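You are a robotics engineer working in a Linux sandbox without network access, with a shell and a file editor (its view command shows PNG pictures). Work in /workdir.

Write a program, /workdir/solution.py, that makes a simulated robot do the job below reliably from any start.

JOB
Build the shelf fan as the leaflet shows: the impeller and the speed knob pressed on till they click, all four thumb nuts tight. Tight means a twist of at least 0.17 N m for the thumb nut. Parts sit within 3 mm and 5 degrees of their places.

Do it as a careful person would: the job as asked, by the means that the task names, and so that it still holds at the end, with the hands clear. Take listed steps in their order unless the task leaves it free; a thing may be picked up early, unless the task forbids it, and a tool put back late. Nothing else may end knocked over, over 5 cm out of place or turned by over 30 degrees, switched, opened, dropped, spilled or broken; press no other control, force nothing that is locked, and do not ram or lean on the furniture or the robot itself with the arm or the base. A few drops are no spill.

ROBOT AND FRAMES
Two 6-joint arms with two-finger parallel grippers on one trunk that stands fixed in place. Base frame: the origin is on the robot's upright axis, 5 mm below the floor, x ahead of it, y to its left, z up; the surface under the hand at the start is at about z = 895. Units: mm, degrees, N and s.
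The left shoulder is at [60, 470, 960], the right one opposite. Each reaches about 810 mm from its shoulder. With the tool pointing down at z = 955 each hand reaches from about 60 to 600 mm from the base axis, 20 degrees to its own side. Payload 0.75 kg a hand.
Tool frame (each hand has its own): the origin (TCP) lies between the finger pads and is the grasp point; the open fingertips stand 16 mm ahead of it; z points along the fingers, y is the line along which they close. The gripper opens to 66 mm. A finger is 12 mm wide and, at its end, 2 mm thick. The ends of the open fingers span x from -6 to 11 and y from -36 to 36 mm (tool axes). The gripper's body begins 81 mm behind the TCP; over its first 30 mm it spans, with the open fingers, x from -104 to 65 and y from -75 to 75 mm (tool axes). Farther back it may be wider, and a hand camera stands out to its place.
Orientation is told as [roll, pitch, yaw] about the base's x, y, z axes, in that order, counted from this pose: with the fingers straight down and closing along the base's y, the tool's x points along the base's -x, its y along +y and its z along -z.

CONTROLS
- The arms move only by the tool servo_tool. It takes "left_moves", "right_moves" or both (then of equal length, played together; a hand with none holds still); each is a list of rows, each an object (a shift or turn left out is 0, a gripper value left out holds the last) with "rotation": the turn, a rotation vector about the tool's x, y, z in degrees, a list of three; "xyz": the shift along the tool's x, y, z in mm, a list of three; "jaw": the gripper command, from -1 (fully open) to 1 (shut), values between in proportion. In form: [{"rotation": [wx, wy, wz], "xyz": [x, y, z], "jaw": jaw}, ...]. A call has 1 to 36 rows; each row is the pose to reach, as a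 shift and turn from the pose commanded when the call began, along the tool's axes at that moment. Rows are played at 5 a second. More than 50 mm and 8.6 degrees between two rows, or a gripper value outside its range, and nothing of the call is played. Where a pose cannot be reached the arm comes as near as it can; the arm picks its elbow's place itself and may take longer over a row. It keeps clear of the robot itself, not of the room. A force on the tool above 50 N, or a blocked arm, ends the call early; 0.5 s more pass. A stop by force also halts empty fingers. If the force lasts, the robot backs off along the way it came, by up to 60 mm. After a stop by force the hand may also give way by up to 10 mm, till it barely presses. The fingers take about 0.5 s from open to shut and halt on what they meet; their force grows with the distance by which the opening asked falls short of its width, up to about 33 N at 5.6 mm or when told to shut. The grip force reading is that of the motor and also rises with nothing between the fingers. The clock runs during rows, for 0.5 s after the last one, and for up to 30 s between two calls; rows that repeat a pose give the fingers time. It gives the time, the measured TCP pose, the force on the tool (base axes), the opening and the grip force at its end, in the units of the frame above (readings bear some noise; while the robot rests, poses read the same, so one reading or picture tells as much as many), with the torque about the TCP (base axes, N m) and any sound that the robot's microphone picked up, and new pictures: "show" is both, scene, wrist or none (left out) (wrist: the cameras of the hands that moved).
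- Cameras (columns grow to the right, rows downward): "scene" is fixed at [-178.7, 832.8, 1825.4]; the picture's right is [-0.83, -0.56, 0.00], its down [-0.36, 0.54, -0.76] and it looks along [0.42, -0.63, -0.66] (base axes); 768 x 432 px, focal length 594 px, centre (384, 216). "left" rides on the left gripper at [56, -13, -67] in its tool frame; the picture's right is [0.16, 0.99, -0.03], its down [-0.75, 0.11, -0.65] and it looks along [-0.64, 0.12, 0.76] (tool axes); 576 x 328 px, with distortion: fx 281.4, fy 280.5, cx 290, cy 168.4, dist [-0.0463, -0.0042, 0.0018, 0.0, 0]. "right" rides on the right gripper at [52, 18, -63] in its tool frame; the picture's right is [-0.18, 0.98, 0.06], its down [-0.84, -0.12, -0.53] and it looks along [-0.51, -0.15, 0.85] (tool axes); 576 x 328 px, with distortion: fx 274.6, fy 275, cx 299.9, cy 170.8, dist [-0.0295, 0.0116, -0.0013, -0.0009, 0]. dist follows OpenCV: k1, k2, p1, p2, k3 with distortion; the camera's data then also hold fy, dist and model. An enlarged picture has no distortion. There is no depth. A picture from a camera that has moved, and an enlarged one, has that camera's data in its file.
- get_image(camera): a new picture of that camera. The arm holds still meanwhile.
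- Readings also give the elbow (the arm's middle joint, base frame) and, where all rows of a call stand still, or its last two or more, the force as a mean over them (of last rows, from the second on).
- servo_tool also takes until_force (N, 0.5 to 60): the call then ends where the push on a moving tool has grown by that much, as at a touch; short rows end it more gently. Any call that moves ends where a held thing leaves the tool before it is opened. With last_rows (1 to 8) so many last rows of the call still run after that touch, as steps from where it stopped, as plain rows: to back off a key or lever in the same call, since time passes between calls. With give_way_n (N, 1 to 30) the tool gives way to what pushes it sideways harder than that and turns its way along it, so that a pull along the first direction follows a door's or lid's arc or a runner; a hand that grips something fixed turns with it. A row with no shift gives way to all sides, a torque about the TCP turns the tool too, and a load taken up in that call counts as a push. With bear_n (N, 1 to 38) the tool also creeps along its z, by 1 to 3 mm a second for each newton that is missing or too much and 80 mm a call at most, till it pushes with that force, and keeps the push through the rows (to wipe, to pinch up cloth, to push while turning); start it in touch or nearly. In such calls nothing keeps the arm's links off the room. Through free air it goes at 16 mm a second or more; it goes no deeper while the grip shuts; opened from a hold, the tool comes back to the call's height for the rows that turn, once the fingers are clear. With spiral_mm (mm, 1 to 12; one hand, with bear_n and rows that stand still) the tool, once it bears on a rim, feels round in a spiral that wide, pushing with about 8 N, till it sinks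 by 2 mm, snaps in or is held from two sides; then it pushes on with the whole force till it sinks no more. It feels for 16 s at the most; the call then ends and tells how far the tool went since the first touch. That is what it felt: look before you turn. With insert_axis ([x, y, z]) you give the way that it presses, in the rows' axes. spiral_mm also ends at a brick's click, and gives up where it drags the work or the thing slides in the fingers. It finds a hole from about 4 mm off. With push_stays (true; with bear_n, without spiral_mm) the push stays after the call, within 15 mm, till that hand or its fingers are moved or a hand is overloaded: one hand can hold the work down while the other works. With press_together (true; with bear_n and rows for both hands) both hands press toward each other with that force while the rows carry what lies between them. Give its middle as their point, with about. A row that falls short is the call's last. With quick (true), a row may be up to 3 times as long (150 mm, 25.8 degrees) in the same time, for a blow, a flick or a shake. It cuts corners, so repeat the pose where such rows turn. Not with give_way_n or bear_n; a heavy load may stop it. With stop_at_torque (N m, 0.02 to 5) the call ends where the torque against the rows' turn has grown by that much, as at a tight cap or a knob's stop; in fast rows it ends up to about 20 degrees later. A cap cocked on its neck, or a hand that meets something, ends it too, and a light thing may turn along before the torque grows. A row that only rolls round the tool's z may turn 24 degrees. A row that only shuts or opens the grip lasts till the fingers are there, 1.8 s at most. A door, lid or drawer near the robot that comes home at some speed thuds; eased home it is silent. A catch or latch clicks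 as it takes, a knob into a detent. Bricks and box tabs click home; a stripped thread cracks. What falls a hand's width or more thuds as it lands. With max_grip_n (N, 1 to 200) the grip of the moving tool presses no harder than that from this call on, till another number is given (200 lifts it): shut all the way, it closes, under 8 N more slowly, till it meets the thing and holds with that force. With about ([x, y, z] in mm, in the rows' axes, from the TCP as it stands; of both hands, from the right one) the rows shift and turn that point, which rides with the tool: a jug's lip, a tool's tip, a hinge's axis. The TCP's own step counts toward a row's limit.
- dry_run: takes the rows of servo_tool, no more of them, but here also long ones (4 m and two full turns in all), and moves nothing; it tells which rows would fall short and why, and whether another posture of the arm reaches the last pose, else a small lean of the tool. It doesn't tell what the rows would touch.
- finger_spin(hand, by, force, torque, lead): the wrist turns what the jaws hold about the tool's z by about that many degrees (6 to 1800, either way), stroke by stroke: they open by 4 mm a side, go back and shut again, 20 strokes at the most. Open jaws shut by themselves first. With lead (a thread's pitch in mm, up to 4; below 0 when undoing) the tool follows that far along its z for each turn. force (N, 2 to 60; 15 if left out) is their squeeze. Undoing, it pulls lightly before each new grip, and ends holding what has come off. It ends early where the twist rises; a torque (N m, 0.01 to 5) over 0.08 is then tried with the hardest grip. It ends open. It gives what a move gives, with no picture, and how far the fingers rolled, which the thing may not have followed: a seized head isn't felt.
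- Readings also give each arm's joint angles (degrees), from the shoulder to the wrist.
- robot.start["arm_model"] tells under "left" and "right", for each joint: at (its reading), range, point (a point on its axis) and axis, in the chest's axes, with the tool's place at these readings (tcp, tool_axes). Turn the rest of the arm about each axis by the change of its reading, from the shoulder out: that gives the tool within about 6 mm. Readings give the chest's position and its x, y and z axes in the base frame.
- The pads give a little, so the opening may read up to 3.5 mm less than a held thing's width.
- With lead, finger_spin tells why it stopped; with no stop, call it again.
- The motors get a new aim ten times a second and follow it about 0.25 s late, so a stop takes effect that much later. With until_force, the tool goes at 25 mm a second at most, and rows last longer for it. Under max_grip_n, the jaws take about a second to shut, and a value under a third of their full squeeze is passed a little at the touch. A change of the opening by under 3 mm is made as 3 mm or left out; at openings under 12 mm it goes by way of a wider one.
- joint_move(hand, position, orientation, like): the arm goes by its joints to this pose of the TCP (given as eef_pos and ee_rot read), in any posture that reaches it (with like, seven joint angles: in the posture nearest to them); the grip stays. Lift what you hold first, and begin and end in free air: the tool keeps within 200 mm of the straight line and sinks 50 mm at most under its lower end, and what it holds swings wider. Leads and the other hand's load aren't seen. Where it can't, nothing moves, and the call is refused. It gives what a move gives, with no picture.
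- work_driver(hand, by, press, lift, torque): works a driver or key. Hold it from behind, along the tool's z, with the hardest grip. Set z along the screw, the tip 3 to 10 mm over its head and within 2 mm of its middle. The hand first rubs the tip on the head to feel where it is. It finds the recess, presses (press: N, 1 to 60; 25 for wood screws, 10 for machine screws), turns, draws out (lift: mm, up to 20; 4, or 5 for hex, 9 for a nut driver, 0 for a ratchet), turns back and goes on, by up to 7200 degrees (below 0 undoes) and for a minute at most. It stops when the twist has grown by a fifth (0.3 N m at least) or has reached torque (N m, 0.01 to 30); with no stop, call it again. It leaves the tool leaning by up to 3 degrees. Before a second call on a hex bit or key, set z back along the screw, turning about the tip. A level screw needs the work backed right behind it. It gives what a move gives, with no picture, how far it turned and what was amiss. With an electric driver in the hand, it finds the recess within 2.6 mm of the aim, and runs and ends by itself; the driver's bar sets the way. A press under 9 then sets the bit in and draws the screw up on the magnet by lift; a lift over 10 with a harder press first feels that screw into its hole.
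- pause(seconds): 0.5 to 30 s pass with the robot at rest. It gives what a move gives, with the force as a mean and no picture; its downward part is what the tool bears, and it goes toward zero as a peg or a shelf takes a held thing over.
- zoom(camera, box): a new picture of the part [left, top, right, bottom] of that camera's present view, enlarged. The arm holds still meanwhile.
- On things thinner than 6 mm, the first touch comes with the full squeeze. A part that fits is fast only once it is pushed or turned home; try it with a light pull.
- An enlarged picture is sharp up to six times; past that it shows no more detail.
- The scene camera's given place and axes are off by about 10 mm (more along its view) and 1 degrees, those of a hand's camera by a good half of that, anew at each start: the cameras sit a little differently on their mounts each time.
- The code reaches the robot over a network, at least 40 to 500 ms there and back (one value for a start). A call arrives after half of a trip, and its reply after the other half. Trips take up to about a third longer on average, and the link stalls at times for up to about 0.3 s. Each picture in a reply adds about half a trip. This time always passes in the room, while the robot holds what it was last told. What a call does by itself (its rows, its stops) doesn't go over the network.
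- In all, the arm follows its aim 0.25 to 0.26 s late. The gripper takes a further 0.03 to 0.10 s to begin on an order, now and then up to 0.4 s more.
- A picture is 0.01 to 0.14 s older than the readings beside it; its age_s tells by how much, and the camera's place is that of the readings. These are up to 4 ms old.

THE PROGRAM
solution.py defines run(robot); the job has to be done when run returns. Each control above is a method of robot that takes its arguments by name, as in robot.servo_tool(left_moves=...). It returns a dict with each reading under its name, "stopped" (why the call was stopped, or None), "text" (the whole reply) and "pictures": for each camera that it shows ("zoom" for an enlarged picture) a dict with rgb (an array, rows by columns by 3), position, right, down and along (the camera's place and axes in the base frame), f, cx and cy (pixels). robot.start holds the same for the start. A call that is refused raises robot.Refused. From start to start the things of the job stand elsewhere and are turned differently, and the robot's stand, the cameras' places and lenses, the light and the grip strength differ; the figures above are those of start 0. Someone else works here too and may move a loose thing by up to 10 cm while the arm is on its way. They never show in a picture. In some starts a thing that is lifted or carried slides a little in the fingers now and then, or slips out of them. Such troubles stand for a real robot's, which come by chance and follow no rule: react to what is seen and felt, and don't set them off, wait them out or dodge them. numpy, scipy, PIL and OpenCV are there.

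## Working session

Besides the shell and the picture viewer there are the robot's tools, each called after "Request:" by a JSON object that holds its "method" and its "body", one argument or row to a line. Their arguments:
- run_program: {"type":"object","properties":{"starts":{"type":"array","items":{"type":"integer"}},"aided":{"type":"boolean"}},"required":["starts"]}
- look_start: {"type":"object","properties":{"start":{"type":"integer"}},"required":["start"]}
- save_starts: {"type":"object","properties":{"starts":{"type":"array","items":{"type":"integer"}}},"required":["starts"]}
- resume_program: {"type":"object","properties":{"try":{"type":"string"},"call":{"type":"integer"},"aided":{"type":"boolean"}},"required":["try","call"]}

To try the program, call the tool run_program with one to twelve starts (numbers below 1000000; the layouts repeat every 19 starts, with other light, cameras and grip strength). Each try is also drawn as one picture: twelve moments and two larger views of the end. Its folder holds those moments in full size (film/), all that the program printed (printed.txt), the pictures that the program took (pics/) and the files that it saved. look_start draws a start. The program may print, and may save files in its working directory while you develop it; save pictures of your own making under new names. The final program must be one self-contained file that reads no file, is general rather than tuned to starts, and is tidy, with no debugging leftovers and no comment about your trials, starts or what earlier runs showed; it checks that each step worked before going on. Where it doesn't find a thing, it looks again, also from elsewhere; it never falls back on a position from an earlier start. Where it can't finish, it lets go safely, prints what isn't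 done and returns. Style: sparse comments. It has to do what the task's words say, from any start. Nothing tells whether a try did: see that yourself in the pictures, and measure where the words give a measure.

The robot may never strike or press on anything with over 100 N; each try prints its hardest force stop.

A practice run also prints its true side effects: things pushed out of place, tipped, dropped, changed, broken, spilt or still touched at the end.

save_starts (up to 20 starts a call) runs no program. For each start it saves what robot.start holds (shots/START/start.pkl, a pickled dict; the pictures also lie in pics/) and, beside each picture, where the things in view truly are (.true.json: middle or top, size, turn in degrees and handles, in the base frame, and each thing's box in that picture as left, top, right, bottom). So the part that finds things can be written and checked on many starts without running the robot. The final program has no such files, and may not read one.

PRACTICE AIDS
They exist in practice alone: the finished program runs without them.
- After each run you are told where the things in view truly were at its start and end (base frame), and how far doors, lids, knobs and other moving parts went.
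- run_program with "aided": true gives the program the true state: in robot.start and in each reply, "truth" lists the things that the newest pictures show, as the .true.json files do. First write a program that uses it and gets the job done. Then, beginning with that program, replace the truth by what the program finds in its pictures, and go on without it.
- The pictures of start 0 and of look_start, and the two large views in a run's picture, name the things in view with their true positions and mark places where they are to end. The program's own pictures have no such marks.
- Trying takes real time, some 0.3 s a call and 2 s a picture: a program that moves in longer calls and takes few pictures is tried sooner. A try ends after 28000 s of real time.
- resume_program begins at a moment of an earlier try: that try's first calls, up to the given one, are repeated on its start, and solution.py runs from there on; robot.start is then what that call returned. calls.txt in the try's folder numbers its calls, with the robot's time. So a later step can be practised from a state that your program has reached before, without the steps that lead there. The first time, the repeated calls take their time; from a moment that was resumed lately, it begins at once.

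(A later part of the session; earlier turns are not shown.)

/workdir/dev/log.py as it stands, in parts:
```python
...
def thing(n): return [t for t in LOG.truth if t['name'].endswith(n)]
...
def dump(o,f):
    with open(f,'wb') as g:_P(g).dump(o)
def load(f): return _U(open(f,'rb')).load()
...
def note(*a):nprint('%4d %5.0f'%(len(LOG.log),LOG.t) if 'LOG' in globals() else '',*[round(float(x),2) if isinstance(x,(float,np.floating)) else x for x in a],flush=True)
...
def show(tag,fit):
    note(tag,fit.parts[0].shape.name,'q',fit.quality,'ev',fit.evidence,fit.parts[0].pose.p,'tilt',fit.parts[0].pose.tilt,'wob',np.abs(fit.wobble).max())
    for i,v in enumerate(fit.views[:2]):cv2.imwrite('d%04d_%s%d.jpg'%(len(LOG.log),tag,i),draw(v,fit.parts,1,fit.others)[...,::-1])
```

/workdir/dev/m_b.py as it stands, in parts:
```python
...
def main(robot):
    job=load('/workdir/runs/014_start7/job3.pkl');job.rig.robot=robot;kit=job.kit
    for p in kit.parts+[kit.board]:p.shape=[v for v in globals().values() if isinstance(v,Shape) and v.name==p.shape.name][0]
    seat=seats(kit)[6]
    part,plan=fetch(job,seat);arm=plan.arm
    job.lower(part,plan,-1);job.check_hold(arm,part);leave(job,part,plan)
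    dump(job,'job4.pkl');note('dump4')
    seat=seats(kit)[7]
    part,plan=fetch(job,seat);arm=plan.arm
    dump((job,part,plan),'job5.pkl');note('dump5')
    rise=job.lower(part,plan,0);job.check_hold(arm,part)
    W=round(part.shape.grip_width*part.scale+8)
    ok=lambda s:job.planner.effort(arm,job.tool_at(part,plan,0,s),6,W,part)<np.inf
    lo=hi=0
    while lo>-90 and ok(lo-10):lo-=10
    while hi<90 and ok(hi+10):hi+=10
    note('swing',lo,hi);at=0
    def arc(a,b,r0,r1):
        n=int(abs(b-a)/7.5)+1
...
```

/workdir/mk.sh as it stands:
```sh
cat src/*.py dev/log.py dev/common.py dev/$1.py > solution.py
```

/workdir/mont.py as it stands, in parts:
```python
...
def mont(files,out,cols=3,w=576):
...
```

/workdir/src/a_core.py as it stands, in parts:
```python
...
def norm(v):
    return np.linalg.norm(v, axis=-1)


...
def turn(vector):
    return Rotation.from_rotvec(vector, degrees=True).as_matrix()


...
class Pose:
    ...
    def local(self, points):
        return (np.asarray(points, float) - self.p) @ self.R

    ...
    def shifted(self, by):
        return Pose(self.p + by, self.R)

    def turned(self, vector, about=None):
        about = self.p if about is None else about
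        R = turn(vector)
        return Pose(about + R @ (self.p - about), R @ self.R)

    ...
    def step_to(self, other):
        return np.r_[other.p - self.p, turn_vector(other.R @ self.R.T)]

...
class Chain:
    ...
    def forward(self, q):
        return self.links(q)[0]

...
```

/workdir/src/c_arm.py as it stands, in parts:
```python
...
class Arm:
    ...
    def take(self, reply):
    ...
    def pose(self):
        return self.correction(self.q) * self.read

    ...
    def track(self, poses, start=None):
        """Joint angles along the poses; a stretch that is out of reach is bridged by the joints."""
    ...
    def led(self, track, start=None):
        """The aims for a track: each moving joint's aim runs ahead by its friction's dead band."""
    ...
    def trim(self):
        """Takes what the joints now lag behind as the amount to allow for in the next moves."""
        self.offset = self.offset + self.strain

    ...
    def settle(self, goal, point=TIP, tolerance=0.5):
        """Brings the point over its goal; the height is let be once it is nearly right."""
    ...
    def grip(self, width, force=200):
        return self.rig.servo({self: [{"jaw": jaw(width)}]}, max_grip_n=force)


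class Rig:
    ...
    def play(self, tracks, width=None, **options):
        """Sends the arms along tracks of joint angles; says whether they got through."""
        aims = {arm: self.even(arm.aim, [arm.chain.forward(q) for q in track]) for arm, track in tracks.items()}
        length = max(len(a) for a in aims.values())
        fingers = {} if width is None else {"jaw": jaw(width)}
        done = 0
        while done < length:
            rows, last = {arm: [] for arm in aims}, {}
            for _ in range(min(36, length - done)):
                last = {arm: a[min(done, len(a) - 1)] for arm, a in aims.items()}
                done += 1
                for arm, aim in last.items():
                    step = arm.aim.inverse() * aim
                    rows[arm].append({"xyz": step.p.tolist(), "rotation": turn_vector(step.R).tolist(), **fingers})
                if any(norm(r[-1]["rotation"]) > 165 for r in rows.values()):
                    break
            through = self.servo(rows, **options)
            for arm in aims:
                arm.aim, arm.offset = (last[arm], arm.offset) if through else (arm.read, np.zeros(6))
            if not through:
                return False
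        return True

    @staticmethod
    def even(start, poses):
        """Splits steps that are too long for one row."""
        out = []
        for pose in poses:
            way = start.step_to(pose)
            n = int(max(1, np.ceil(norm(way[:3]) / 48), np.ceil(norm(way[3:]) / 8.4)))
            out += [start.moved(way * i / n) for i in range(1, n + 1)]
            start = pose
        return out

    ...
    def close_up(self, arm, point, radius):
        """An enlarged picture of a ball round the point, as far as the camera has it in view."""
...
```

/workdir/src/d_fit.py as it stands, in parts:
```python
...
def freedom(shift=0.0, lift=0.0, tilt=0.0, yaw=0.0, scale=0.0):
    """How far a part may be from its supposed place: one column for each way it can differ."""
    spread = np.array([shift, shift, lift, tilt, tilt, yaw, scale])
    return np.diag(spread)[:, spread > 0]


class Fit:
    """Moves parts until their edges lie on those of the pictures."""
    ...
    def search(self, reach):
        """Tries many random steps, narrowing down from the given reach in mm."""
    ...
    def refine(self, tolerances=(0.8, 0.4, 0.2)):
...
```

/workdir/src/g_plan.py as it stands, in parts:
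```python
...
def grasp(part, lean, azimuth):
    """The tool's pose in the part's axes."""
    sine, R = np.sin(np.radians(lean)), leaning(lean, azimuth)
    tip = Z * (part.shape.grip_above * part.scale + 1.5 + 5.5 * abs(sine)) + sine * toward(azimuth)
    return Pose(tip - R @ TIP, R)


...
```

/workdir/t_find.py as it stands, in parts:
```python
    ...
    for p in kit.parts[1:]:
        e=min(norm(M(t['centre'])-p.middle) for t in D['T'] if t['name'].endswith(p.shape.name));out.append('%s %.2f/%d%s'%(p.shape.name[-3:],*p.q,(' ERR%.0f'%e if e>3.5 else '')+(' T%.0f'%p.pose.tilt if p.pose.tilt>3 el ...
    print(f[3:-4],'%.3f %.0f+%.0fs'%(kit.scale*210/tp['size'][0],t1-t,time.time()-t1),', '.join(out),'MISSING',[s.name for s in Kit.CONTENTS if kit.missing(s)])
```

Request:
{"method": "resume_program", "body": {
  "try": "014_start7",
  "call": 386,
  "aided": true
}}

```text
start 7: the program crashed; ended at 680 s after 59 calls; force stops 0; side effects: the hand isn't clear of fn frame; picture: runs/016_start7/film.png
truly, at the start (base frame, mm): fan frame middle [538.0, 15.0, 916.0], turned 6.0 degrees; finger guard middle [537.0, -383.0, 906.0], turned 8.0 degrees; spacer middle [545.0, 137.0, 903.0], turned 15.0 degrees; spacer middle [467.0, 243.0, 895.0], turned -132.0 degrees; spacer middle [553.0, 108.0, 903.0], turned 179.0 degrees; spacer middle [533.0, 186.0, 903.0], turned -50.0 degrees; fan impeller middle [404.0, 25.0, 912.0], turned -44.0 degrees; thumb nut middle [353.0, -307.0, 905.0], turned 123.0 degrees; thumb nut middle [326.0, -338.0, 905.0], turned -178.0 degrees; thumb nut middle [355.0, -481.0, 905.0], turned -159.0 degrees; thumb nut middle [450.0, -499.0, 905.0], turned 20.0 degrees; speed knob middle [448.0, -383.0, 906.0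], turned -53.0 degrees; shelf fan kit board middle [474.0, -169.0, 896.0], turned -96.0 degrees; wall plate middle [509.0, -173.0, 930.0], turned -96.0 degrees
truly, at the end (base frame, mm): fan frame middle [513.0, -140.0, 931.0], turned -6.0 degrees; finger guard middle [513.0, -139.0, 959.0], turned -6.0 degrees; spacer middle [466.0, -82.0, 906.0], turned 165.0 degrees; fan impeller middle [513.0, -140.0, 933.0], turned -64.0 degrees; thumb nut middle [353.0, -307.0, 905.0], turned 123.0 degrees; thumb nut middle [559.0, -197.0, 965.0], turned 122.0 degrees; thumb nut middle [355.0, -481.0, 905.0], turned -159.0 degrees; thumb nut middle [450.0, -499.0, 905.0], turned 20.0 degrees; speed knob middle [448.0, -383.0, 906.0], turned -53.0 degrees; wall plate middle [509.0, -174.0, 930.0], turned -96.0 degrees; shelf fan kit board middle [474.0, -169.0, 896.0], turned -96.0 degrees; fan leaflet middle [744.0, -301.0, 1022.0], turned -100.0 degrees; seed cloth middle [528.0, 532.0, 897.0], its own corners [[398.0, 661.0, 887.0], [375.0, 454.0, 891.0], [664.0, 417.0, 890.0], [681.0, 595.0, 894.0]], 59% lying open; misting bottle middle [682.0, 375.0, 1004.0], turned 164.0 degrees
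Traceback (most recent call last):
  File "solution.py", line 1470, in run
    try: main(LOG)
         ~~~~^^^^^
  File "solution.py", line 1533, in main
    t=min(thing('nut'),key=lambda t:norm(np.array(t.get('middle',t.get('top')))-part.middle));note({k:v for k,v in t.items() if k not in('box','size','name')})
  File "solution.py", line 1533, in <lambda>
    t=min(thing('nut'),key=lambda t:norm(np.array(t.get('middle',t.get('top')))-part.middle));note({k:v for k,v in t.items() if k not in('box','size','name')})
                                         ~~~~~~~~~~~~~~~~~~~~~~~~~~~~~~~~~~~~~~^~~~~~~~~~~~
TypeError: unsupported operand type(s) for -: 'NoneType' and 'float'
```

```bash
cd /workdir; cut -c1-190 runs/016_start7/notes.txt | grep -v "stops so far"; python3 -c "
import pickle
s,l=pickle.load(open('runs/016_start7/log.pkl','rb'))
print([t for t in l[-1][2]['truth'] if 'nut' in t['name']][:1])"; ls runs/016_start7/*.jpg; cat mont.py
```

```text
   4   599 inspect guard q 0.71 ev 160.45 [ 537.04 -376.87  893.37] tilt 0.21 wob 0.78
   4   599 plan right 12 9.67 Seat [ 510.3  -132.7   946.19] 0.36
   5   604    settle [0.36 1.44 4.92] [-0.43  0.09  0.32]
   7   607    settle [0.44 0.25 0.14] [-0.06  0.06 -0.21]
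   7   607 at pick [ 0.42  0.24  0.14  0.06 -0.06  0.21] [-0.1  0.3  1.8]
   8   607 before guard q 0.72 ev 77.03 [ 536.74 -377.41  893.64] tilt 0.2 wob 1.03
   9   609 width 25.6 [-0.1  0.2  2.8] [ 0.43  0.04  0.04  0.06 -0.06  0.31]
  11   610 hold guard q 0.71 ev 71.81 [ 534.11 -378.23  910.03] tilt 1.05 wob 0.06
  11   610    moved in hand [ 0.08  0.37 -0.15 -0.01 -0.06 -0.03] 25.6
  13   614 hold guard q 0.61 ev 62.91 [ 508.64 -131.18  982.69] tilt 0.49 wob 0.07
  13   614    moved in hand [-0.45 -0.22  0.06  0.05  0.    0.03] 25.6
  14   616    settle [0.59 0.04 2.33] [-0.23  0.22  0.03]
  15   618    settle [-0.16 -0.69 -0.87] [-0.21 -0.14  0.19]
  16   619    settle [-0.16 -0.69 -0.77] [-0.21 -0.14  0.19]
  17   620    settle [ 0.27  0.08 -0.86] [-0.4  -0.03  0.18]
  18   621   lower 15.14 [-0.36  0.44 16.14] [3.7 2.6 0.9] 0.0
  19   623   lower 13.14 [ 0.2   0.54 11.34] [4.8 3.  0.5] 0.0
  20   624   lower 8.34 [ 0.24  0.09 11.24] [2.  0.6 0.4] 2.9
  21   626   lower 8.24 [ 0.43 -0.3   7.25] [4.  2.6 2. ] 0.0
  22   627   lower 4.25 [ 0.21 -0.23  3.05] [3.1 2.3 0. ] 0.0
  23   628   lower 0.05 [0.08 0.97 1.56] [3.5 3.4 2.8] 1.5
  24   630   lower -1 [0.9  1.63 1.62] [2.4 0.2 0.4] 4.12
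  25   631   lower -1 [0.34 0.89 1.13] [0.  0.5 1.5] 6.25
  26   632   lower -1 [0.22 0.85 1.03] [3.7 2.3 6. ] 8.28
  27   634   lower -1 [0.15 0.93 0.93] [5.2 2.9 7.4] 10.22
  28   634 hold guard q 0.64 ev 64.67 [ 511.29 -132.88  947.27] tilt 0.33 wob 0.02
  28   634    moved in hand [ 0.08  0.06  0.15 -0.59  0.56  0.18] 25.4
  32   639 placed guard q 0.64 ev 72.92 [ 511.18 -132.99  946.55] tilt 0.37 wob 0.53
  32   639 at [0.2  0.91 0.36]
  32   639 dump4
  36   647 inspect thumb nut q 0.6 ev 24.09 [ 324.56 -333.67  893.78] tilt 0.26 wob 0.34
  36   647 plan right 17 10.04 Seat [ 557.43 -190.03  949.48] 0.25
  37   650    settle [0.82 0.96 5.55] [-0.27  0.23  0.11]
  39   653    settle [ 0.5  -0.47  0.25] [-0.12 -0.13  0.15]
  39   653 at pick [ 0.54 -0.5   0.26  0.12  0.13 -0.15] [ 1.  -0.2  1.6]
  40   653 before thumb nut q 0.63 ev 12.96 [ 324.96 -333.73  893.92] tilt 0.27 wob 0.55
  41   654 width 23.2 [-0.1  0.   2.3] [ 0.83 -0.3   0.06  0.15  0.03 -0.15]
  43   656 hold thumb nut q 0.63 ev 8.75 [ 321.97 -334.83  915.37] tilt 1.2 wob 0.07
  43   656    moved in hand [ 0.47  0.14 -0.07 -0.09  0.4   0.  ] 23.2
  45   660 hold thumb nut q 0.58 ev 7.69 [ 556.59 -191.38  982.31] tilt 0.6 wob 0.05
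  45   660    moved in hand [-0.24 -0.36 -0.13  0.03 -0.31 -0.  ] 23.2
  46   662    settle [-0.48  1.1   1.43] [-0.17 -0.53 -0.02]
  47   664    settle [0.15 0.05 0.2 ] [ 0.21 -0.43 -0.01]
  47   664 dump5
  48   665   lower 12.7 [-0.41  0.65 11.21] [4.9 2.3 0. ] 0.0
  49   667   lower 8.21 [1.14 0.75 4.6 ] [8.3 3.2 3.1] 0.0
  50   668   lower 1.6 [1.05 0.75 4.62] [7.3 1.7 3.1] 3.02
  51   670   lower 1.62 [0.93 0.83 4.55] [6.3 1.4 4.2] 5.95
  52   671   lower 1.55 [0.81 0.85 4.65] [ 3.6 -0.7  2.9] 9.05
  53   672   lower 1.65 [0.87 0.72 4.66] [-3.2 -3.6  2.9] 12.06
  54   674   lower 1.66 [0.76 0.9  4.45] [ 0.9 -1.2  9.8] 14.85
  55   674 hold thumb nut q 0.61 ev 7.76 [ 558.64 -190.91  954.1 ] tilt 0.37 wob 0.06
  55   674    moved in hand [ 0.37 -0.02  0.18 -0.6   0.18  0.  ] 23.2
  55   674 swing -70 70
  56   676 arc -35.0 [1.58 0.46 4.63] 0.38 F [-1.1 -1.7 -2.3] T [0.01 0.02 0.07] roll -0.06 w 23.2
  57   678 arc -70 [1.86 0.4  4.54] 0.21 F [-0.8 -0.8  2.9] T [0.03 0.1  0.05] roll -0.06 w 23.2
  59   680 nut thumb nut q 0.64 ev 13.07 [ 557.13 -190.89  954.5 ] tilt 0.37 wob 0.52
  59   680 total 70 at [ 0.88 -0.22  5.03]
[{'name': 'thumb nut', 'centre': [353.0, -307.0, 905.0], 'size': [25.0, 25.0, 15.0], 'yaw': 123.0, 'tilt': 0, 'foot_top_z': [897.0, 912.0]}]
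runs/016_start7/d0004_inspect0.jpg
runs/016_start7/d0004_inspect1.jpg
runs/016_start7/d0008_before0.jpg
runs/016_start7/d0011_hold0.jpg
runs/016_start7/d0013_hold0.jpg
runs/016_start7/d0028_hold0.jpg
runs/016_start7/d0032_placed0.jpg
runs/016_start7/d0036_inspect0.jpg
runs/016_start7/d0036_inspect1.jpg
runs/016_start7/d0040_before0.jpg
runs/016_start7/d0043_hold0.jpg
runs/016_start7/d0045_hold0.jpg
runs/016_start7/d0055_hold0.jpg
runs/016_start7/d0059_nut0.jpg
import sys,glob
from PIL import Image,ImageDraw
def mont(files,out,cols=3,w=576):
    ims=[Image.open(f).convert('RGB') if isinstance(f,str) else Image.fromarray(f) for f in files]
    h=max(int(m.size[1]*w/m.size[0]) for m in ims)
    W=Image.new('RGB',(w*min(cols,len(ims)),h*((len(ims)+cols-1)//cols)))
    for i,m in enumerate(ims):
        m=m.resize((w,int(m.size[1]*w/m.size[0])),Image.LANCZOS)
        if isinstance(files[i],str): ImageDraw.Draw(m).text((3,3),files[i].split('/')[-1][:-4],fill=(0,255,0))
        W.paste(m,((i%cols)*w,(i//cols)*h))
    W.save(out)
if __name__=='__main__':
    d=sys.argv[1];cols=int(sys.argv[2]);w=int(sys.argv[3])
    fs=sorted(glob.glob(d+'/*.png'),key=lambda f:(int(f.split('/')[-1].split('_')[0]),f))
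    sel=[]
    for a in sys.argv[4:]:
        lo,hi=(a.split('-')+[a])[:2]
        sel+=[f for f in fs if int(lo)<=int(f.split('/')[-1].split('_')[0])<=int(hi)]
    mont(sel,'/workdir/pics/m.png',cols,w)
```

```bash
cd /workdir && python3 -c "
from mont import mont
d='runs/016_start7/'
mont([d+f for f in ['d0013_hold0.jpg','d0032_placed0.jpg','d0036_inspect0.jpg','d0045_hold0.jpg','d0055_hold0.jpg','d0059_nut0.jpg']],'pics/m.png',3,512)"
```

```text
(no output)
```

View /workdir/pics/m.png

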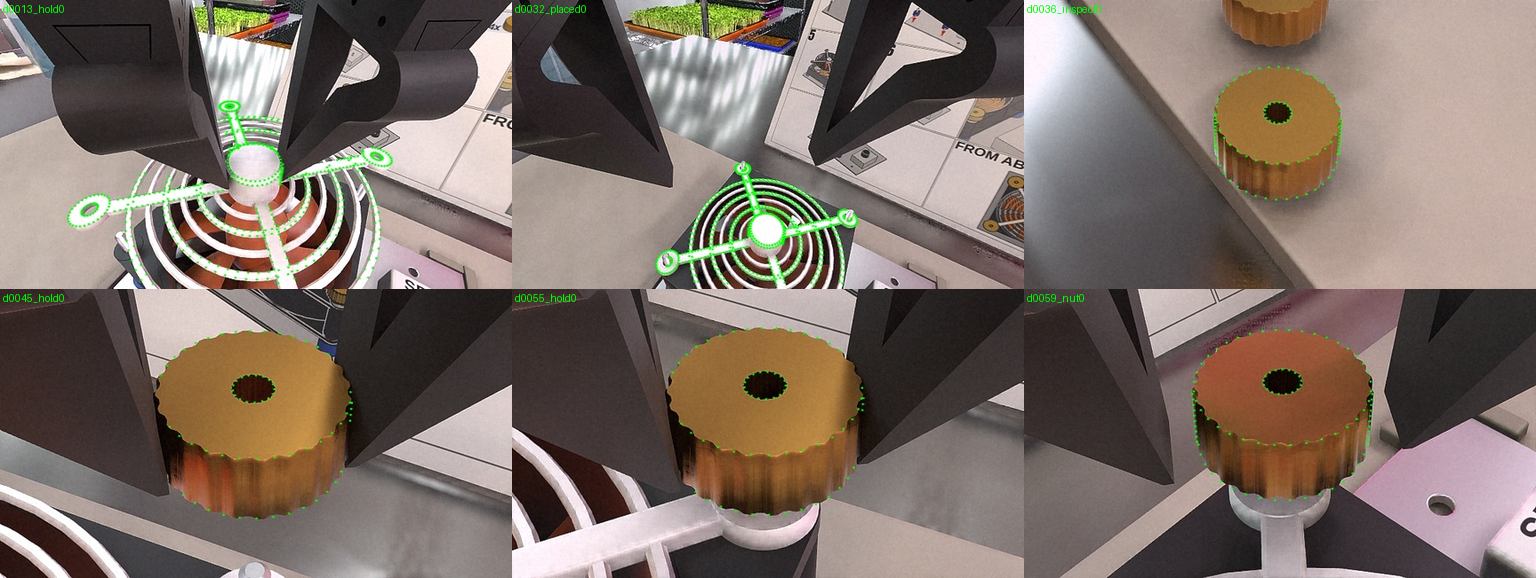

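```bash
cd /workdir && head -3 runs/016_start7/calls.txt | cut -c1-150; tail -14 runs/016_start7/calls.txt | cut -c1-100; python3 - <<'EOF'
s=open('dev/m_b.py').read()
a=s.index("    job=load(");b=s.index("    rise=job.lower")
s=s[:a]+"    job,part,plan=load('/workdir/runs/016_start7/job5.pkl');job.rig.robot=robot;kit=job.kit;arm=plan.arm;seat=plan.target\n"+s[b:]
s=s.replace("t.get('middle',t.get('top'))","t['centre']")
open('dev/m_c.py','w').write(s)
EOF
bash mk.sh m_c
```

```text
1 2.6 s servo_tool
2 2.7 s get_image
3 2.9 s get_image
432 662.5 s servo_tool
433 663.8 s servo_tool
434 665.2 s servo_tool
435 666.6 s servo_tool
436 668.0 s servo_tool
437 669.5 s servo_tool
438 670.9 s servo_tool
439 672.3 s servo_tool
440 673.7 s servo_tool
441 673.9 s zoom
442 676.0 s servo_tool
443 678.1 s servo_tool
444 679.5 s servo_tool
445 679.7 s zoom
```

Request:
{"method": "resume_program", "body": {
  "try": "016_start7",
  "call": 433,
  "aided": true
}}

```text
start 7: the program ran to its end; ended at 850 s after 90 calls; force stops 0; side effects: fn nut1 is still touched; picture: runs/017_start7/film.png
truly, at the start (base frame, mm): fan frame middle [538.0, 15.0, 916.0], turned 6.0 degrees; finger guard middle [537.0, -383.0, 906.0], turned 8.0 degrees; spacer middle [545.0, 137.0, 903.0], turned 15.0 degrees; spacer middle [467.0, 243.0, 895.0], turned -132.0 degrees; spacer middle [553.0, 108.0, 903.0], turned 179.0 degrees; spacer middle [533.0, 186.0, 903.0], turned -50.0 degrees; fan impeller middle [404.0, 25.0, 912.0], turned -44.0 degrees; thumb nut middle [353.0, -307.0, 905.0], turned 123.0 degrees; thumb nut middle [326.0, -338.0, 905.0], turned -178.0 degrees; thumb nut middle [355.0, -481.0, 905.0], turned -159.0 degrees; thumb nut middle [450.0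, -499.0, 905.0], turned 20.0 degrees; speed knob middle [448.0, -383.0, 906.0], turned -53.0 degrees; shelf fan kit board middle [474.0, -169.0, 896.0], turned -96.0 degrees; wall plate middle [509.0, -173.0, 930.0], turned -96.0 degrees
truly, at the end (base frame, mm): fan frame middle [514.0, -139.0, 931.0], turned -6.0 degrees; finger guard middle [515.0, -139.0, 959.0], turned -6.0 degrees; spacer middle [560.0, -197.0, 906.0], turned 163.0 degrees; spacer middle [467.0, -81.0, 906.0], turned 165.0 degrees; spacer middle [456.0, -185.0, 906.0], turned -103.0 degrees; fan impeller middle [515.0, -139.0, 933.0], turned -65.0 degrees; thumb nut middle [353.0, -308.0, 905.0], turned 123.0 degrees; thumb nut middle [560.0, -197.0, 962.0], turned 18.0 degrees; thumb nut middle [355.0, -481.0, 905.0], turned -159.0 degrees; thumb nut middle [450.0, -499.0, 905.0], turned 20.0 degrees; speed knob middle [448.0, -383.0, 906.0], turned -53.0 degrees; wall plate middle [510.0, -174.0, 930.0], turned -96.0 degrees; shelf fan kit board middle [474.0, -170.0, 896.0], turned -96.0 degrees; fan leaflet middle [744.0, -301.0, 1022.0], turned -100.0 degrees; seed cloth middle [528.0, 532.0, 897.0], its own corners [[398.0, 661.0, 887.0], [375.0, 454.0, 891.0], [664.0, 417.0, 890.0], [681.0, 595.0, 894.0]], 59% lying open; misting bottle middle [682.0, 375.0, 1004.0], turned 164.0 degrees
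```

```bash
cd /workdir; cut -c1-170 runs/017_start7/notes.txt | grep -v -E "stops so far|lower|nut thumb"
```

```text
   8   674 hold thumb nut q 0.58 ev 8.45 [ 558.29 -190.57  953.8 ] tilt 0.45 wob 0.06
   8   674    moved in hand [-0.07  0.42 -0.21 -0.26  0.16  0.  ] 23.2
   8   674 swing -70 70
   9   676 arc -35.0 [0.89 0.18 4.43] 0.43 F [-1.1 -1.8 -2.3] T [0.03 0.11 0.08] roll -0.07 w 23.2
  10   678 arc -70 [1.29 0.43 4.25] 0.24 F [-5.6 -5.  -4. ] T [ 0.11 -0.28  0.11] roll -0.03 w 23.2
  12   680 total 70 at [ 0.82 -0.15  5.22]
  12   680 {'centre': [559.0, -197.0, 965.0], 'yaw': 122.0, 'tilt': 0, 'foot_top_z': [958.0, 973.0]}
  13   685 arc 70 [-1.56 -2.45  7.32] 0.57 F [-7.4 -3.  -2. ] T [-0.02 -0.03 -0.08] roll 0.07 w 33.3
  13   685    settle [-2.28  1.74  2.11] [-0.43 -0.03  0.18]
  14   686    settle [0.01 0.6  2.28] [ 0.3  -0.2  -0.34]
  16   690 arc 0.0 [-0.34  2.06  7.38] 1.26 F [9.1 4.7 2.4] T [-0.06  0.07  0.09] roll -0.09 w 23.6
  17   693 arc -70 [2.32 2.87 7.17] 0.79 F [-6.7 -6.3 -0.2] T [ 0.16 -0.28  0.05] roll 0.04 w 23.6
  19   695 total 210 at [1.   0.1  4.81]
  19   695 {'centre': [560.0, -197.0, 965.0], 'yaw': -20.0, 'tilt': 0, 'foot_top_z': [958.0, 973.0]}
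  20   700 arc 70 [-0.35 -0.24  3.2 ] 0.3 F [-8.1 -3.4 -1.3] T [-0.01 -0.03 -0.07] roll 0.06 w 33.7
  20   700    settle [-0.22  0.36 -1.61] [-0.16  0.21  0.14]
  22   704 arc 0.0 [0.12 1.27 2.82] 0.29 F [6.8 3.  1.5] T [0.17 0.13 0.05] roll 0.02 w 23.8
  23   707 arc -70 [2.28 2.05 3.15] 0.18 F [ 2.  -0.1  0.5] T [0.11 0.22 0.01] roll -0.03 w 23.8
  25   708 total 350 at [0.75 0.05 4.47]
  25   708 {'centre': [560.0, -197.0, 965.0], 'yaw': -161.0, 'tilt': 0, 'foot_top_z': [957.0, 972.0]}
  26   713 arc 70 [-0.6  -0.27  5.3 ] 0.24 F [-6.  -1.8 -1.2] T [-0.03  0.06 -0.04] roll 0.06 w 32.8
  26   713    settle [-0.19  0.63  0.84] [ 0.09 -0.14  0.  ]
  28   717 arc 0.0 [-0.29  2.15  5.25] 0.64 F [8.8 4.4 2.7] T [0.22 0.41 0.04] roll 0.09 w 23.2
  29   720 arc -70 [2.37 2.37 4.96] 0.15 F [-6.5 -4.7 -2.9] T [ 0.31 -0.32  0.07] roll 0.07 w 23.4
  31   722 total 490 at [0.81 0.38 4.16]
  31   722 {'centre': [560.0, -197.0, 965.0], 'yaw': 60.0, 'tilt': 0, 'foot_top_z': [957.0, 972.0]}
  32   727 arc 70 [1.65 0.13 4.8 ] 0.17 F [-8.2 -2.8 -2. ] T [-0.01 -0.07 -0.05] roll 0.03 w 33.5
  32   727    settle [-0.04 -1.66  0.63] [-0.03  0.03  0.17]
  33   729    settle [0.06 0.45 0.18] [-0.38 -0.31 -0.32]
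  35   733 arc 0.0 [-0.15  2.07  4.46] 0.65 F [9.6 4.7 2.1] T [-0.11  0.05  0.02] roll -0.04 w 23.6
  36   736 arc -70 [2.39 2.54 4.05] 0.49 F [-9.1 -6.9 -2.4] T [ 0.23 -0.34  0.08] roll 0.05 w 23.6
  38   737 total 630 at [0.84 0.34 3.8 ]
  38   737 {'centre': [560.0, -197.0, 964.0], 'yaw': -82.0, 'tilt': 0, 'foot_top_z': [957.0, 972.0]}
  39   742 arc 70 [-0.48 -0.24  3.08] 0.16 F [-7.3 -3.1 -2.3] T [-0.02 -0.04 -0.04] roll 0.03 w 33.5
  39   742    settle [-0.22  0.5  -0.71] [0.04 0.23 0.34]
  41   746 arc 0.0 [-0.07  1.86  2.83] 0.05 F [8.3 4.2 1.1] T [-0.08  0.12  0.03] roll -0.03 w 23.8
  42   749 arc -70 [2.3  2.5  2.75] 0.34 F [-6.9 -4.8 -1.7] T [ 0.2  -0.42  0.06] roll 0.07 w 23.8
  44   751 total 770 at [0.83 0.33 3.69]
  44   751 {'centre': [560.0, -197.0, 964.0], 'yaw': 137.0, 'tilt': 0, 'foot_top_z': [956.0, 971.0]}
  45   756 arc 70 [-0.29 -0.29  4.43] 0.49 F [-6.8 -3.5 -2.7] T [ 0.02 -0.04 -0.03] roll 0.02 w 32.8
  45   756    settle [-0.23  0.3   0.74] [-0.19 -0.28 -0.22]
  47   760 arc 0.0 [0.1  2.08 4.34] 0.56 F [8.  3.8 2.7] T [0.31 0.37 0.04] roll 0.1 w 23.6
  48   763 arc -70 [2.35 2.58 4.05] 0.47 F [-7.7 -6.9 -0.9] T [ 0.29 -0.27  0.07] roll 0.05 w 23.6
  50   765 total 910 at [0.79 0.18 3.52]
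  50   765 {'centre': [560.0, -197.0, 964.0], 'yaw': -3.0, 'tilt': 0, 'foot_top_z': [956.0, 971.0]}
  51   770 arc 70 [0.94 0.08 2.48] 0.07 F [-7.8 -3.2 -1. ] T [-0.02 -0.05 -0.1 ] roll 0.08 w 33.5
  51   770    settle [-0.03 -0.92 -1.05] [0.15 0.16 0.01]
  53   774 arc 0.0 [0.84 1.   2.5 ] 0.46 F [4.3 2.9 2.7] T [-0.19  0.28  0.07] roll -0.07 w 23.4
  54   777 arc -70 [1.46 1.49 2.34] 0.38 F [-3.9 -3.8 -0.5] T [-0.1   0.08  0.07] roll -0.1 w 23.4
  56   779 total 1050 at [0.7  0.52 2.92]
  56   779 {'centre': [560.0, -197.0, 963.0], 'yaw': -144.0, 'tilt': 0, 'foot_top_z': [956.0, 971.0]}
  57   784 arc 70 [-1.27  0.49  3.79] 0.33 F [-7.2 -3.1 -1.6] T [-0.03 -0.02 -0.08] roll 0.07 w 33.5
  57   784    settle [0.62 1.26 0.87] [ 0.39 -0.1  -0.  ]
  58   785    settle [ 1.65 -1.24 -6.47] [ 0.62 -0.25  0.16]
  59   787    settle [-0.42  0.68 -0.  ] [-0.2  -0.19  0.02]
  61   791 arc 0.0 [-0.34  2.15  3.18] 1.04 F [13.2  7.1 -0.2] T [0.08 0.14 0.03] roll 0.02 w 23.8
  62   794 arc -70 [2.01 1.69 2.74] 0.53 F [-1.5 -2.4 -0.5] T [-0.32  0.12  0.08] roll -0.18 w 23.8
  64   795 total 1190 at [ 0.34 -0.58  2.49]
  64   795 {'centre': [559.0, -196.0, 963.0], 'yaw': 78.0, 'tilt': 0, 'foot_top_z': [955.0, 970.0]}
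  65   800 arc 70 [ 0.59 -0.36  4.5 ] 0.17 F [-4.3 -2.3 -0.5] T [ 0.01  0.02 -0.06] roll 0.06 w 32.8
  65   800    settle [-0.43 -0.57  2.01] [-0.05  0.13 -0.09]
  67   804 arc 0.0 [-0.04  0.07  4.34] 0.44 F [5.4 3.  3.5] T [0.26 0.27 0.06] roll 0.05 w 23.4
  68   807 arc -70 [0.42 0.54 4.44] 0.53 F [-4.1 -3.7  0.5] T [-0.07  0.08  0.07] roll -0.1 w 23.4
  70   809 total 1330 at [-0.01 -0.1   2.2 ]
  70   809 {'centre': [559.0, -196.0, 963.0], 'yaw': -61.0, 'tilt': 0, 'foot_top_z': [955.0, 970.0]}
  71   814 arc 70 [ 0.67 -0.73  1.56] 0.2 F [-7.4 -3.  -1.6] T [-0.04 -0.05 -0.06] roll 0.04 w 33.5
  71   814    settle [-0.82 -0.57 -0.65] [0.24 0.26 0.34]
  73   818 arc 0.0 [-0.05  0.01  1.49] 0.66 F [2.9 1.2 2.3] T [-0.12  0.16  0.04] roll -0.04 w 23.6
  74   821 arc -70 [0.5  0.51 1.34] 0.48 F [-5.8 -5.   0.1] T [0.   0.29 0.08] roll -0.13 w 23.4
  76   822 total 1470 at [ 0.19 -0.1   1.88]
  76   822 {'centre': [560.0, -196.0, 962.0], 'yaw': 158.0, 'tilt': 0, 'foot_top_z': [955.0, 970.0]}
  77   827 arc 70 [-1.08  0.63  2.24] 0.71 F [-7.8 -3.5 -1.1] T [-0.02 -0.01 -0.04] roll 0.04 w 33.5
  77   827    settle [0.8  1.   0.36] [-0.14 -0.56 -0.42]
  78   828    settle [ 0.92  0.   -5.29] [ 0.03 -0.34 -0.03]
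  79   830    settle [ 0.5  -0.89 -2.1 ] [-0.07  0.32  0.28]
  81   834 arc 0.0 [ 0.65 -0.28  0.04] 0.44 F [10.7  6.   0.6] T [-0.1   0.19  0.03] roll -0.03 w 23.8
  82   837 arc -70 [ 1.13 -1.25  0.02] 0.33 F [-7.5 -5.9  0.7] T [ 0.22 -0.28  0.09] roll 0.02 w 23.8
  84   838 total 1610 at [ 1.14 -1.06  1.45]
  84   838 {'centre': [558.0, -197.0, 962.0], 'yaw': 18.0, 'tilt': 0, 'foot_top_z': [955.0, 970.0]}
  85   844 arc 70 [-0.77 -2.47  5.4 ] 0.37 F [-7.4 -2.3 -2. ] T [ 0.01 -0.04 -0.05] roll 0.04 w 32.8
  85   844    settle [-2.38  0.97  3.96] [-0.23 -0.    0.18]
  86   845    settle [ 0.4  -0.57  4.15] [ 0.05  0.14 -0.01]
  87   846    settle [ 2.02  0.15 -0.65] [-0.07  0.32  0.07]
  88   847    settle [-1.5   0.   -3.65] [-0.01 -0.74 -0.05]
  89   849    settle [ 0.62  0.35 -0.94] [-0.13  0.02 -0.22]
```

```bash
cd /workdir && python3 - <<'EOF'
p='src/c_arm.py';s=open(p).read()
s=s.replace('''        aims = {arm: self.even(arm.aim, [arm.chain.forward(q) for q in track]) for arm, track in tracks.items()}
''','''        stride = 3 if options.get("quick") else 1
        aims = {arm: self.even(arm.aim, map(arm.chain.forward, track), stride) for arm, track in tracks.items()}
''').replace("def even(start, poses):","def even(start, poses, stride):").replace("n = int(max(1, np.ceil(norm(way[:3]) / 48), np.ceil(norm(way[3:]) / 8.4)))","n = int(max(norm(way[:3]) / 48, norm(way[3:]) / 8.4) / stride) + 1")
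open(p,'w').write(s)
EOF
cat > dev/m_c.py <<'EOF'
def main(robot):
    job,part,plan=load('/workdir/runs/016_start7/job5.pkl');job.rig.robot=robot;kit=job.kit;arm=plan.arm;seat=plan.target
    for n,k,r in _pk.load(open('/workdir/runs/017_start7/log.pkl','rb'))[1]:
        if n=='servo_tool':x=k['right_moves'][-1];arm.aim=arm.aim*Pose(x.get('xyz',(0,0,0)),turn(np.array(x.get('rotation',(0,0,0)),float)))
    arm.take(robot.start);arm.trim()
    W=33;lo,hi=-70,70;at=70
    def measure():
        show('nut',Fit([part],freedom(.7,1,.3),[job.rig.close_up(arm,part.middle,20)],kit.parts).search(3).refine());note('total',total,'at',seat.pose.local(part.pose.p))
        t=min(thing('nut'),key=lambda t:norm(np.array(t['centre'])-part.middle));note({k:v for k,v in t.items() if k not in('box','size','name')})
    def arc(by,step=7.5,**o):
        n=int(abs(by)/step)+1;P0=arm.pose
        P=[P0.turned(seat.pose.axis*s,part.pose.p) for s in np.linspace(0,by,n+1)[1:]]
        arm.rig.play({arm:arm.led(arm.track(P+P[-1:]*2))},**o)
        note('arc',by,P[-1].step_to(arm.pose),'F',arm.force,'T',arm.torque,'w',arm.width)
    total=1610;part.pose=seat.pose.shifted(Z*1.4);measure()
    while total<2500:
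        total+=140
        if seat.pose.local(part.pose.p)[2]>.8:arc(-140,20,quick=True)
        else:
            for i in range(7):arc(-20)
        arm.grip(W);measure()
        arc(140,20,quick=True);arm.trim()
        arm.settle(Pose(part.pose.p,seat.pose.R)*grasp(part,plan.lean,plan.yaw+70),tolerance=1.5);arm.grip(0);measure()
        dump((job,part,plan),'job_%d.pkl'%len(LOG.log))
EOF
bash mk.sh m_c
```

```text
(no output)
```

Request:
{"method": "resume_program", "body": {
  "try": "017_start7",
  "call": 523,
  "aided": true
}}

```text
start 7: the program ran to its end; ended at 954 s after 74 calls; force stops 0; side effects: fn nut1 is still touched; picture: runs/018_start7/film.png
truly, at the start (base frame, mm): fan frame middle [538.0, 15.0, 916.0], turned 6.0 degrees; finger guard middle [537.0, -383.0, 906.0], turned 8.0 degrees; spacer middle [545.0, 137.0, 903.0], turned 15.0 degrees; spacer middle [467.0, 243.0, 895.0], turned -132.0 degrees; spacer middle [553.0, 108.0, 903.0], turned 179.0 degrees; spacer middle [533.0, 186.0, 903.0], turned -50.0 degrees; fan impeller middle [404.0, 25.0, 912.0], turned -44.0 degrees; thumb nut middle [353.0, -307.0, 905.0], turned 123.0 degrees; thumb nut middle [326.0, -338.0, 905.0], turned -178.0 degrees; thumb nut middle [355.0, -481.0, 905.0], turned -159.0 degrees; thumb nut middle [450.0, -499.0, 905.0], turned 20.0 degrees; speed knob middle [448.0, -383.0, 906.0], turned -53.0 degrees; shelf fan kit board middle [474.0, -169.0, 896.0], turned -96.0 degrees; wall plate middle [509.0, -173.0, 930.0], turned -96.0 degrees
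truly, at the end (base frame, mm): fan frame middle [518.0, -136.0, 931.0], turned -7.0 degrees; finger guard middle [518.0, -136.0, 959.0], turned -7.0 degrees; spacer middle [564.0, -196.0, 906.0], turned 162.0 degrees; spacer middle [473.0, -78.0, 906.0], turned 164.0 degrees; spacer middle [460.0, -182.0, 906.0], turned -104.0 degrees; fan impeller middle [519.0, -136.0, 933.0], turned -65.0 degrees; thumb nut middle [356.0, -304.0, 905.0], turned 122.0 degrees; thumb nut middle [564.0, -195.0, 961.0], turned 78.0 degrees; thumb nut middle [356.0, -478.0, 905.0], turned -159.0 degrees; thumb nut middle [451.0, -497.0, 905.0], turned 20.0 degrees; speed knob middle [450.0, -381.0, 906.0], turned -53.0 degrees; wall plate middle [514.0, -172.0, 930.0], turned -97.0 degrees; shelf fan kit board middle [479.0, -167.0, 896.0], turned -97.0 degrees; fan leaflet middle [744.0, -301.0, 1022.0], turned -100.0 degrees; seed cloth middle [528.0, 532.0, 897.0], its own corners [[398.0, 661.0, 887.0], [375.0, 454.0, 891.0], [664.0, 417.0, 890.0], [681.0, 595.0, 894.0]], 59% lying open; misting bottle middle [682.0, 375.0, 1004.0], turned 164.0 degrees
```

```bash
cd /workdir; cut -c1-150 runs/018_start7/notes.txt | grep -v -E "stops so far|lower|nut thumb"
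```

```text
   1     0 total 1610 at [0.31 0.26 0.97]
   1     0 {'centre': [560.0, -197.0, 962.0], 'yaw': 18.0, 'tilt': 0, 'foot_top_z': [955.0, 970.0]}
   2   852 arc -140 [-0.24 -1.55  0.76  0.28  0.26  0.04] F [-8.  -4.5 -9. ] T [ 0.33 -0.19  0.11] w 23.4
   4   854 total 1750 at [ 1.07 -0.2   1.41]
   4   854 {'centre': [559.0, -197.0, 962.0], 'yaw': -122.0, 'tilt': 0, 'foot_top_z': [954.0, 969.0]}
   5   857 arc 140 [ 0.61 -3.36  9.75  0.61 -0.81 -0.4 ] F [-8.  -2.6 -1.9] T [ 0.   -0.03 -0.06] w 33.5
   5   857    settle [ 1.71 -1.61 10.03] [-0.66  0.61  0.3 ]
   6   859    settle [ 2.84 -3.    2.07] [0.04 0.04 0.19]
   7   860    settle [ 0.99 -1.24  2.03] [ 0.55  0.03 -0.25]
   9   861 total 1750 at [0.88 0.12 0.95]
   9   861 {'centre': [560.0, -197.0, 962.0], 'yaw': -123.0, 'tilt': 0, 'foot_top_z': [954.0, 969.0]}
  10   864 arc -140 [-0.25 -0.14 -0.07 -0.1  -0.22  1.21] F [-5.4 -5.6 -0.1] T [ 0.01 -0.04  0.62] w 23.8
  12   866 total 1890 at [1.04 0.21 1.  ]
  12   866 {'centre': [560.0, -197.0, 962.0], 'yaw': 104.0, 'tilt': 0, 'foot_top_z': [954.0, 969.0]}
  13   868 arc 140 [-1.29  1.2  -0.9   0.21  0.37 -0.41] F [-7.9 -2.9 -1.8] T [ 0.03 -0.03 -0.06] w 32.8
  13   868    settle [-0.26 -0.14  1.38] [ 0.21 -0.4  -0.96]
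  15   869 total 1890 at [ 1.11 -0.1   0.63]
  15   869 {'centre': [560.0, -197.0, 962.0], 'yaw': 104.0, 'tilt': 0, 'foot_top_z': [954.0, 969.0]}
  16   871 arc -20 [ 0.12 -0.52 -0.1  -0.05 -0.42  1.55] F [6.1 2.3 1.8] T [0.06 0.1  0.56] w 23.6
  17   873 arc -20 [ 0.6   1.04  0.05  0.02 -0.49  1.31] F [8.1 4.2 2.2] T [-0.04  0.3   0.38] w 23.4
  18   874 arc -20 [ 1.17  1.36 -0.34 -0.34 -0.69  1.48] F [7.3 2.6 2. ] T [0.03 0.11 0.5 ] w 23.8
  19   876 arc -20 [ 0.27  0.32  0.17 -0.36 -0.37  1.6 ] F [ 0.5 -0.7 -1.3] T [0.12 0.07 0.5 ] w 23.2
  20   878 arc -20 [-1.12  0.08  0.12 -0.61  0.11  1.12] F [-4.8 -3.7 -0.2] T [0.2  0.09 0.46] w 23.9
  21   879 arc -20 [-0.09  0.17  0.01 -0.14  0.    1.28] F [-5.4 -4.5 -0.3] T [0.19 0.08 0.64] w 23.8
  22   881 arc -20 [-0.55  0.42  0.25  0.06 -0.02  1.37] F [-5.3 -4.9  0.1] T [0.07 0.14 0.4 ] w 23.6
  24   882 total 2030 at [ 1.24 -0.15  0.96]
  24   882 {'centre': [560.0, -197.0, 962.0], 'yaw': 99.0, 'tilt': 0, 'foot_top_z': [954.0, 969.0]}
  25   885 arc 140 [-0.2   0.06  1.19  0.21 -0.22  0.16] F [-7.7 -3.4 -1.4] T [-0.04 -0.04 -0.06] w 33.7
  25   885    settle [1.03 1.02 2.71] [ -1.38   2.82 -10.69]
  27   886 total 2030 at [0.99 0.58 0.74]
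  27   886 {'centre': [560.0, -197.0, 962.0], 'yaw': 99.0, 'tilt': 0, 'foot_top_z': [954.0, 969.0]}
  28   888 arc -20 [ 0.12 -0.27 -0.2  -0.04 -0.14  1.04] F [6.3 2.9 2.5] T [-0.11  0.18  0.41] w 23.8
  29   890 arc -20 [ 0.44  1.11 -0.06 -0.32 -0.33  1.32] F [3.5 1.7 1.4] T [-0.09  0.02  0.55] w 23.9
  30   891 arc -20 [ 0.67  1.41 -0.14 -0.1  -0.32  1.1 ] F [4.9 1.2 1.2] T [0.08 0.18 0.48] w 23.6
  31   893 arc -20 [-0.89 -0.56  0.15 -0.54 -0.02  1.02] F [ 3.  -0.2 -2.3] T [0.06 0.42 0.5 ] w 24.1
  32   895 arc -20 [-0.55 -0.3  -0.07 -0.45 -0.07  1.35] F [-5.1 -3.8 -0.8] T [-0.05  0.19  0.57] w 23.8
  33   896 arc -20 [-0.78  0.07  0.4  -0.18  0.09  1.06] F [-6.1 -5.2 -1.4] T [0.2  0.13 0.46] w 23.9
  34   898 arc -20 [ 0.51 -0.23  0.15 -0.32  0.26  0.84] F [-6.9 -6.2 -1.7] T [0.22 0.15 0.55] w 24.1
  36   900 total 2170 at [1.23 0.02 1.14]
  36   900 {'centre': [560.0, -197.0, 962.0], 'yaw': 94.0, 'tilt': 0, 'foot_top_z': [954.0, 969.0]}
  37   903 arc 140 [-0.21  0.81 -0.53 -0.1   0.11  0.01] F [-6.7 -2.5 -2.2] T [-0.02 -0.02 -0.03] w 33.1
  37   903    settle [-0.16  2.43  2.04] [ -1.69   5.05 -18.44]
  38   904    settle [1.23 1.86 2.81] [-0.64 -0.16 -0.63]
  39   905    settle [ 0.57 -0.05 -3.16] [ 0.06 -0.73  0.07]
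  41   906 total 2170 at [ 0.65 -0.17  0.34]
  41   906 {'centre': [560.0, -197.0, 962.0], 'yaw': 94.0, 'tilt': 0, 'foot_top_z': [954.0, 969.0]}
  42   908 arc -20 [ 0.3   2.11  0.12  0.25 -0.86  0.82] F [11.1  5.8  0.2] T [ 0.05 -0.12  0.43] w 23.2
  43   910 arc -20 [-0.5  -1.55 -0.06 -0.18 -0.38  0.72] F [8.4 3.9 0.4] T [-0.03 -0.14  0.47] w 23.8
  44   911 arc -20 [-2.24 -2.23  0.22 -0.57 -0.3   1.02] F [3.5 0.9 1.4] T [0.07 0.21 0.58] w 23.4
  45   913 arc -20 [-2.63 -1.03  0.05 -0.35 -0.2   0.84] F [ 4.6  3.  -6. ] T [-0.09 -0.06  0.19] w 23.0
  46   915 arc -20 [-1.67 -0.15  0.62 -0.09 -0.61  1.25] F [ 1.  -1.3  0.2] T [0.04 0.04 0.41] w 22.9
  47   916 arc -20 [-2.97  0.78 -0.13 -0.34  0.08  0.83] F [-0.4 -0.4  0.1] T [-0.19  0.21  0.31] w 20.5
  48   918 arc -20 [-2.96  1.78 -0.77 -0.13  0.11  0.12] F [-5.4 -4.1  0.5] T [ 0.13 -0.03 -0.07] w 13.9
  50   919 total 2310 at [ 0.52 -0.23  0.03]
  50   919 {'centre': [562.0, -194.0, 961.0], 'yaw': 77.0, 'tilt': 0, 'foot_top_z': [954.0, 969.0]}
  51   922 arc 140 [-1.74 -0.13  2.67  0.16 -0.13 -0.27] F [-7.1 -2.5 -1. ] T [-0.04 -0.04 -0.09] w 32.8
  51   922    settle [  7.18 -11.82   0.33] [-1.58  3.03 -4.76]
  52   924    settle [ 3.69 -5.07  0.34] [ 0.05 -0.05  0.17]
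  53   925    settle [ 1.09 -0.73 -2.47] [ 0.17 -0.13 -0.15]
  55   926 total 2310 at [-1.17  0.65  0.92]
  55   926 {'centre': [561.0, -194.0, 962.0], 'yaw': 76.0, 'tilt': 0, 'foot_top_z': [954.0, 969.0]}
   >> STOPPED stopped in row 9 (right hand): the held thing left the tool; the commanded pose is now the measured one
   >> 56 stopped in row 9 (right hand): the held thing left the tool; the commanded pose is now the measured one
  56   929 arc -140 [-8.91  7.33  0.58  0.11  0.8   1.7 ] F [-2.9 -0.9  1.5] T [ 0.06 -0.02 -0.04] w 0.0
  58   930 total 2450 at [-0.69  1.16  1.52]
  58   930 {'centre': [567.0, -193.0, 961.0], 'yaw': 112.0, 'tilt': 0, 'foot_top_z': [954.0, 969.0]}
  59   933 arc 140 [-1.2  -0.07 -1.26  0.14  0.14 -0.09] F [-7.7 -2.4 -2.1] T [-0.02 -0.03 -0.12] w 32.9
  59   933    settle [  1.69 -14.4   -5.92] [ 0.37  0.54 -1.56]
  60   935    settle [ 2.25 -4.98 -5.46] [ 0.15 -0.03 -0.22]
  61   937    settle [ 2.49 -0.46 -4.81] [-0.29  0.19 -0.03]
  62   938    settle [ 1.03 -0.3  -8.22] [-0.21 -0.29  0.03]
  63   940    settle [-1.08 -1.34 -6.34] [-0.04 -0.74 -0.12]
  64   941    settle [-0.19  0.12  0.62] [-0.47 -0.62  0.12]
  66   942 total 2450 at [-1.71  2.68  0.86]
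  66   942 {'centre': [563.0, -194.0, 961.0], 'yaw': 111.0, 'tilt': 0, 'foot_top_z': [954.0, 969.0]}
  67   945 arc -140 [-6.85  6.1   0.51 -0.08  0.31  1.26] F [-9.1 -5.4  0.6] T [0.12 0.01 0.38] w 20.3
  69   947 total 2590 at [-1.17  3.55  1.23]
  69   947 {'centre': [564.0, -195.0, 961.0], 'yaw': 78.0, 'tilt': 0, 'foot_top_z': [954.0, 969.0]}
  70   950 arc 140 [-2.61  2.77  5.13  0.33 -0.29  0.05] F [-7.7 -2.6 -1.5] T [-0.03 -0.08 -0.08] w 33.5
  70   950    settle [-0.06 -8.23  6.32] [-0.85  0.5  -0.92]
  71   951    settle [ 2.97 -4.74  2.17] [ 0.21  0.18 -0.41]
  72   953    settle [ 1.64 -0.25 -1.92] [ 0.16 -0.14  0.32]
  74   954 total 2590 at [-1.45  3.79  0.17]
  74   954 {'centre': [564.0, -195.0, 961.0], 'yaw': 78.0, 'tilt': 0, 'foot_top_z': [954.0, 969.0]}
```

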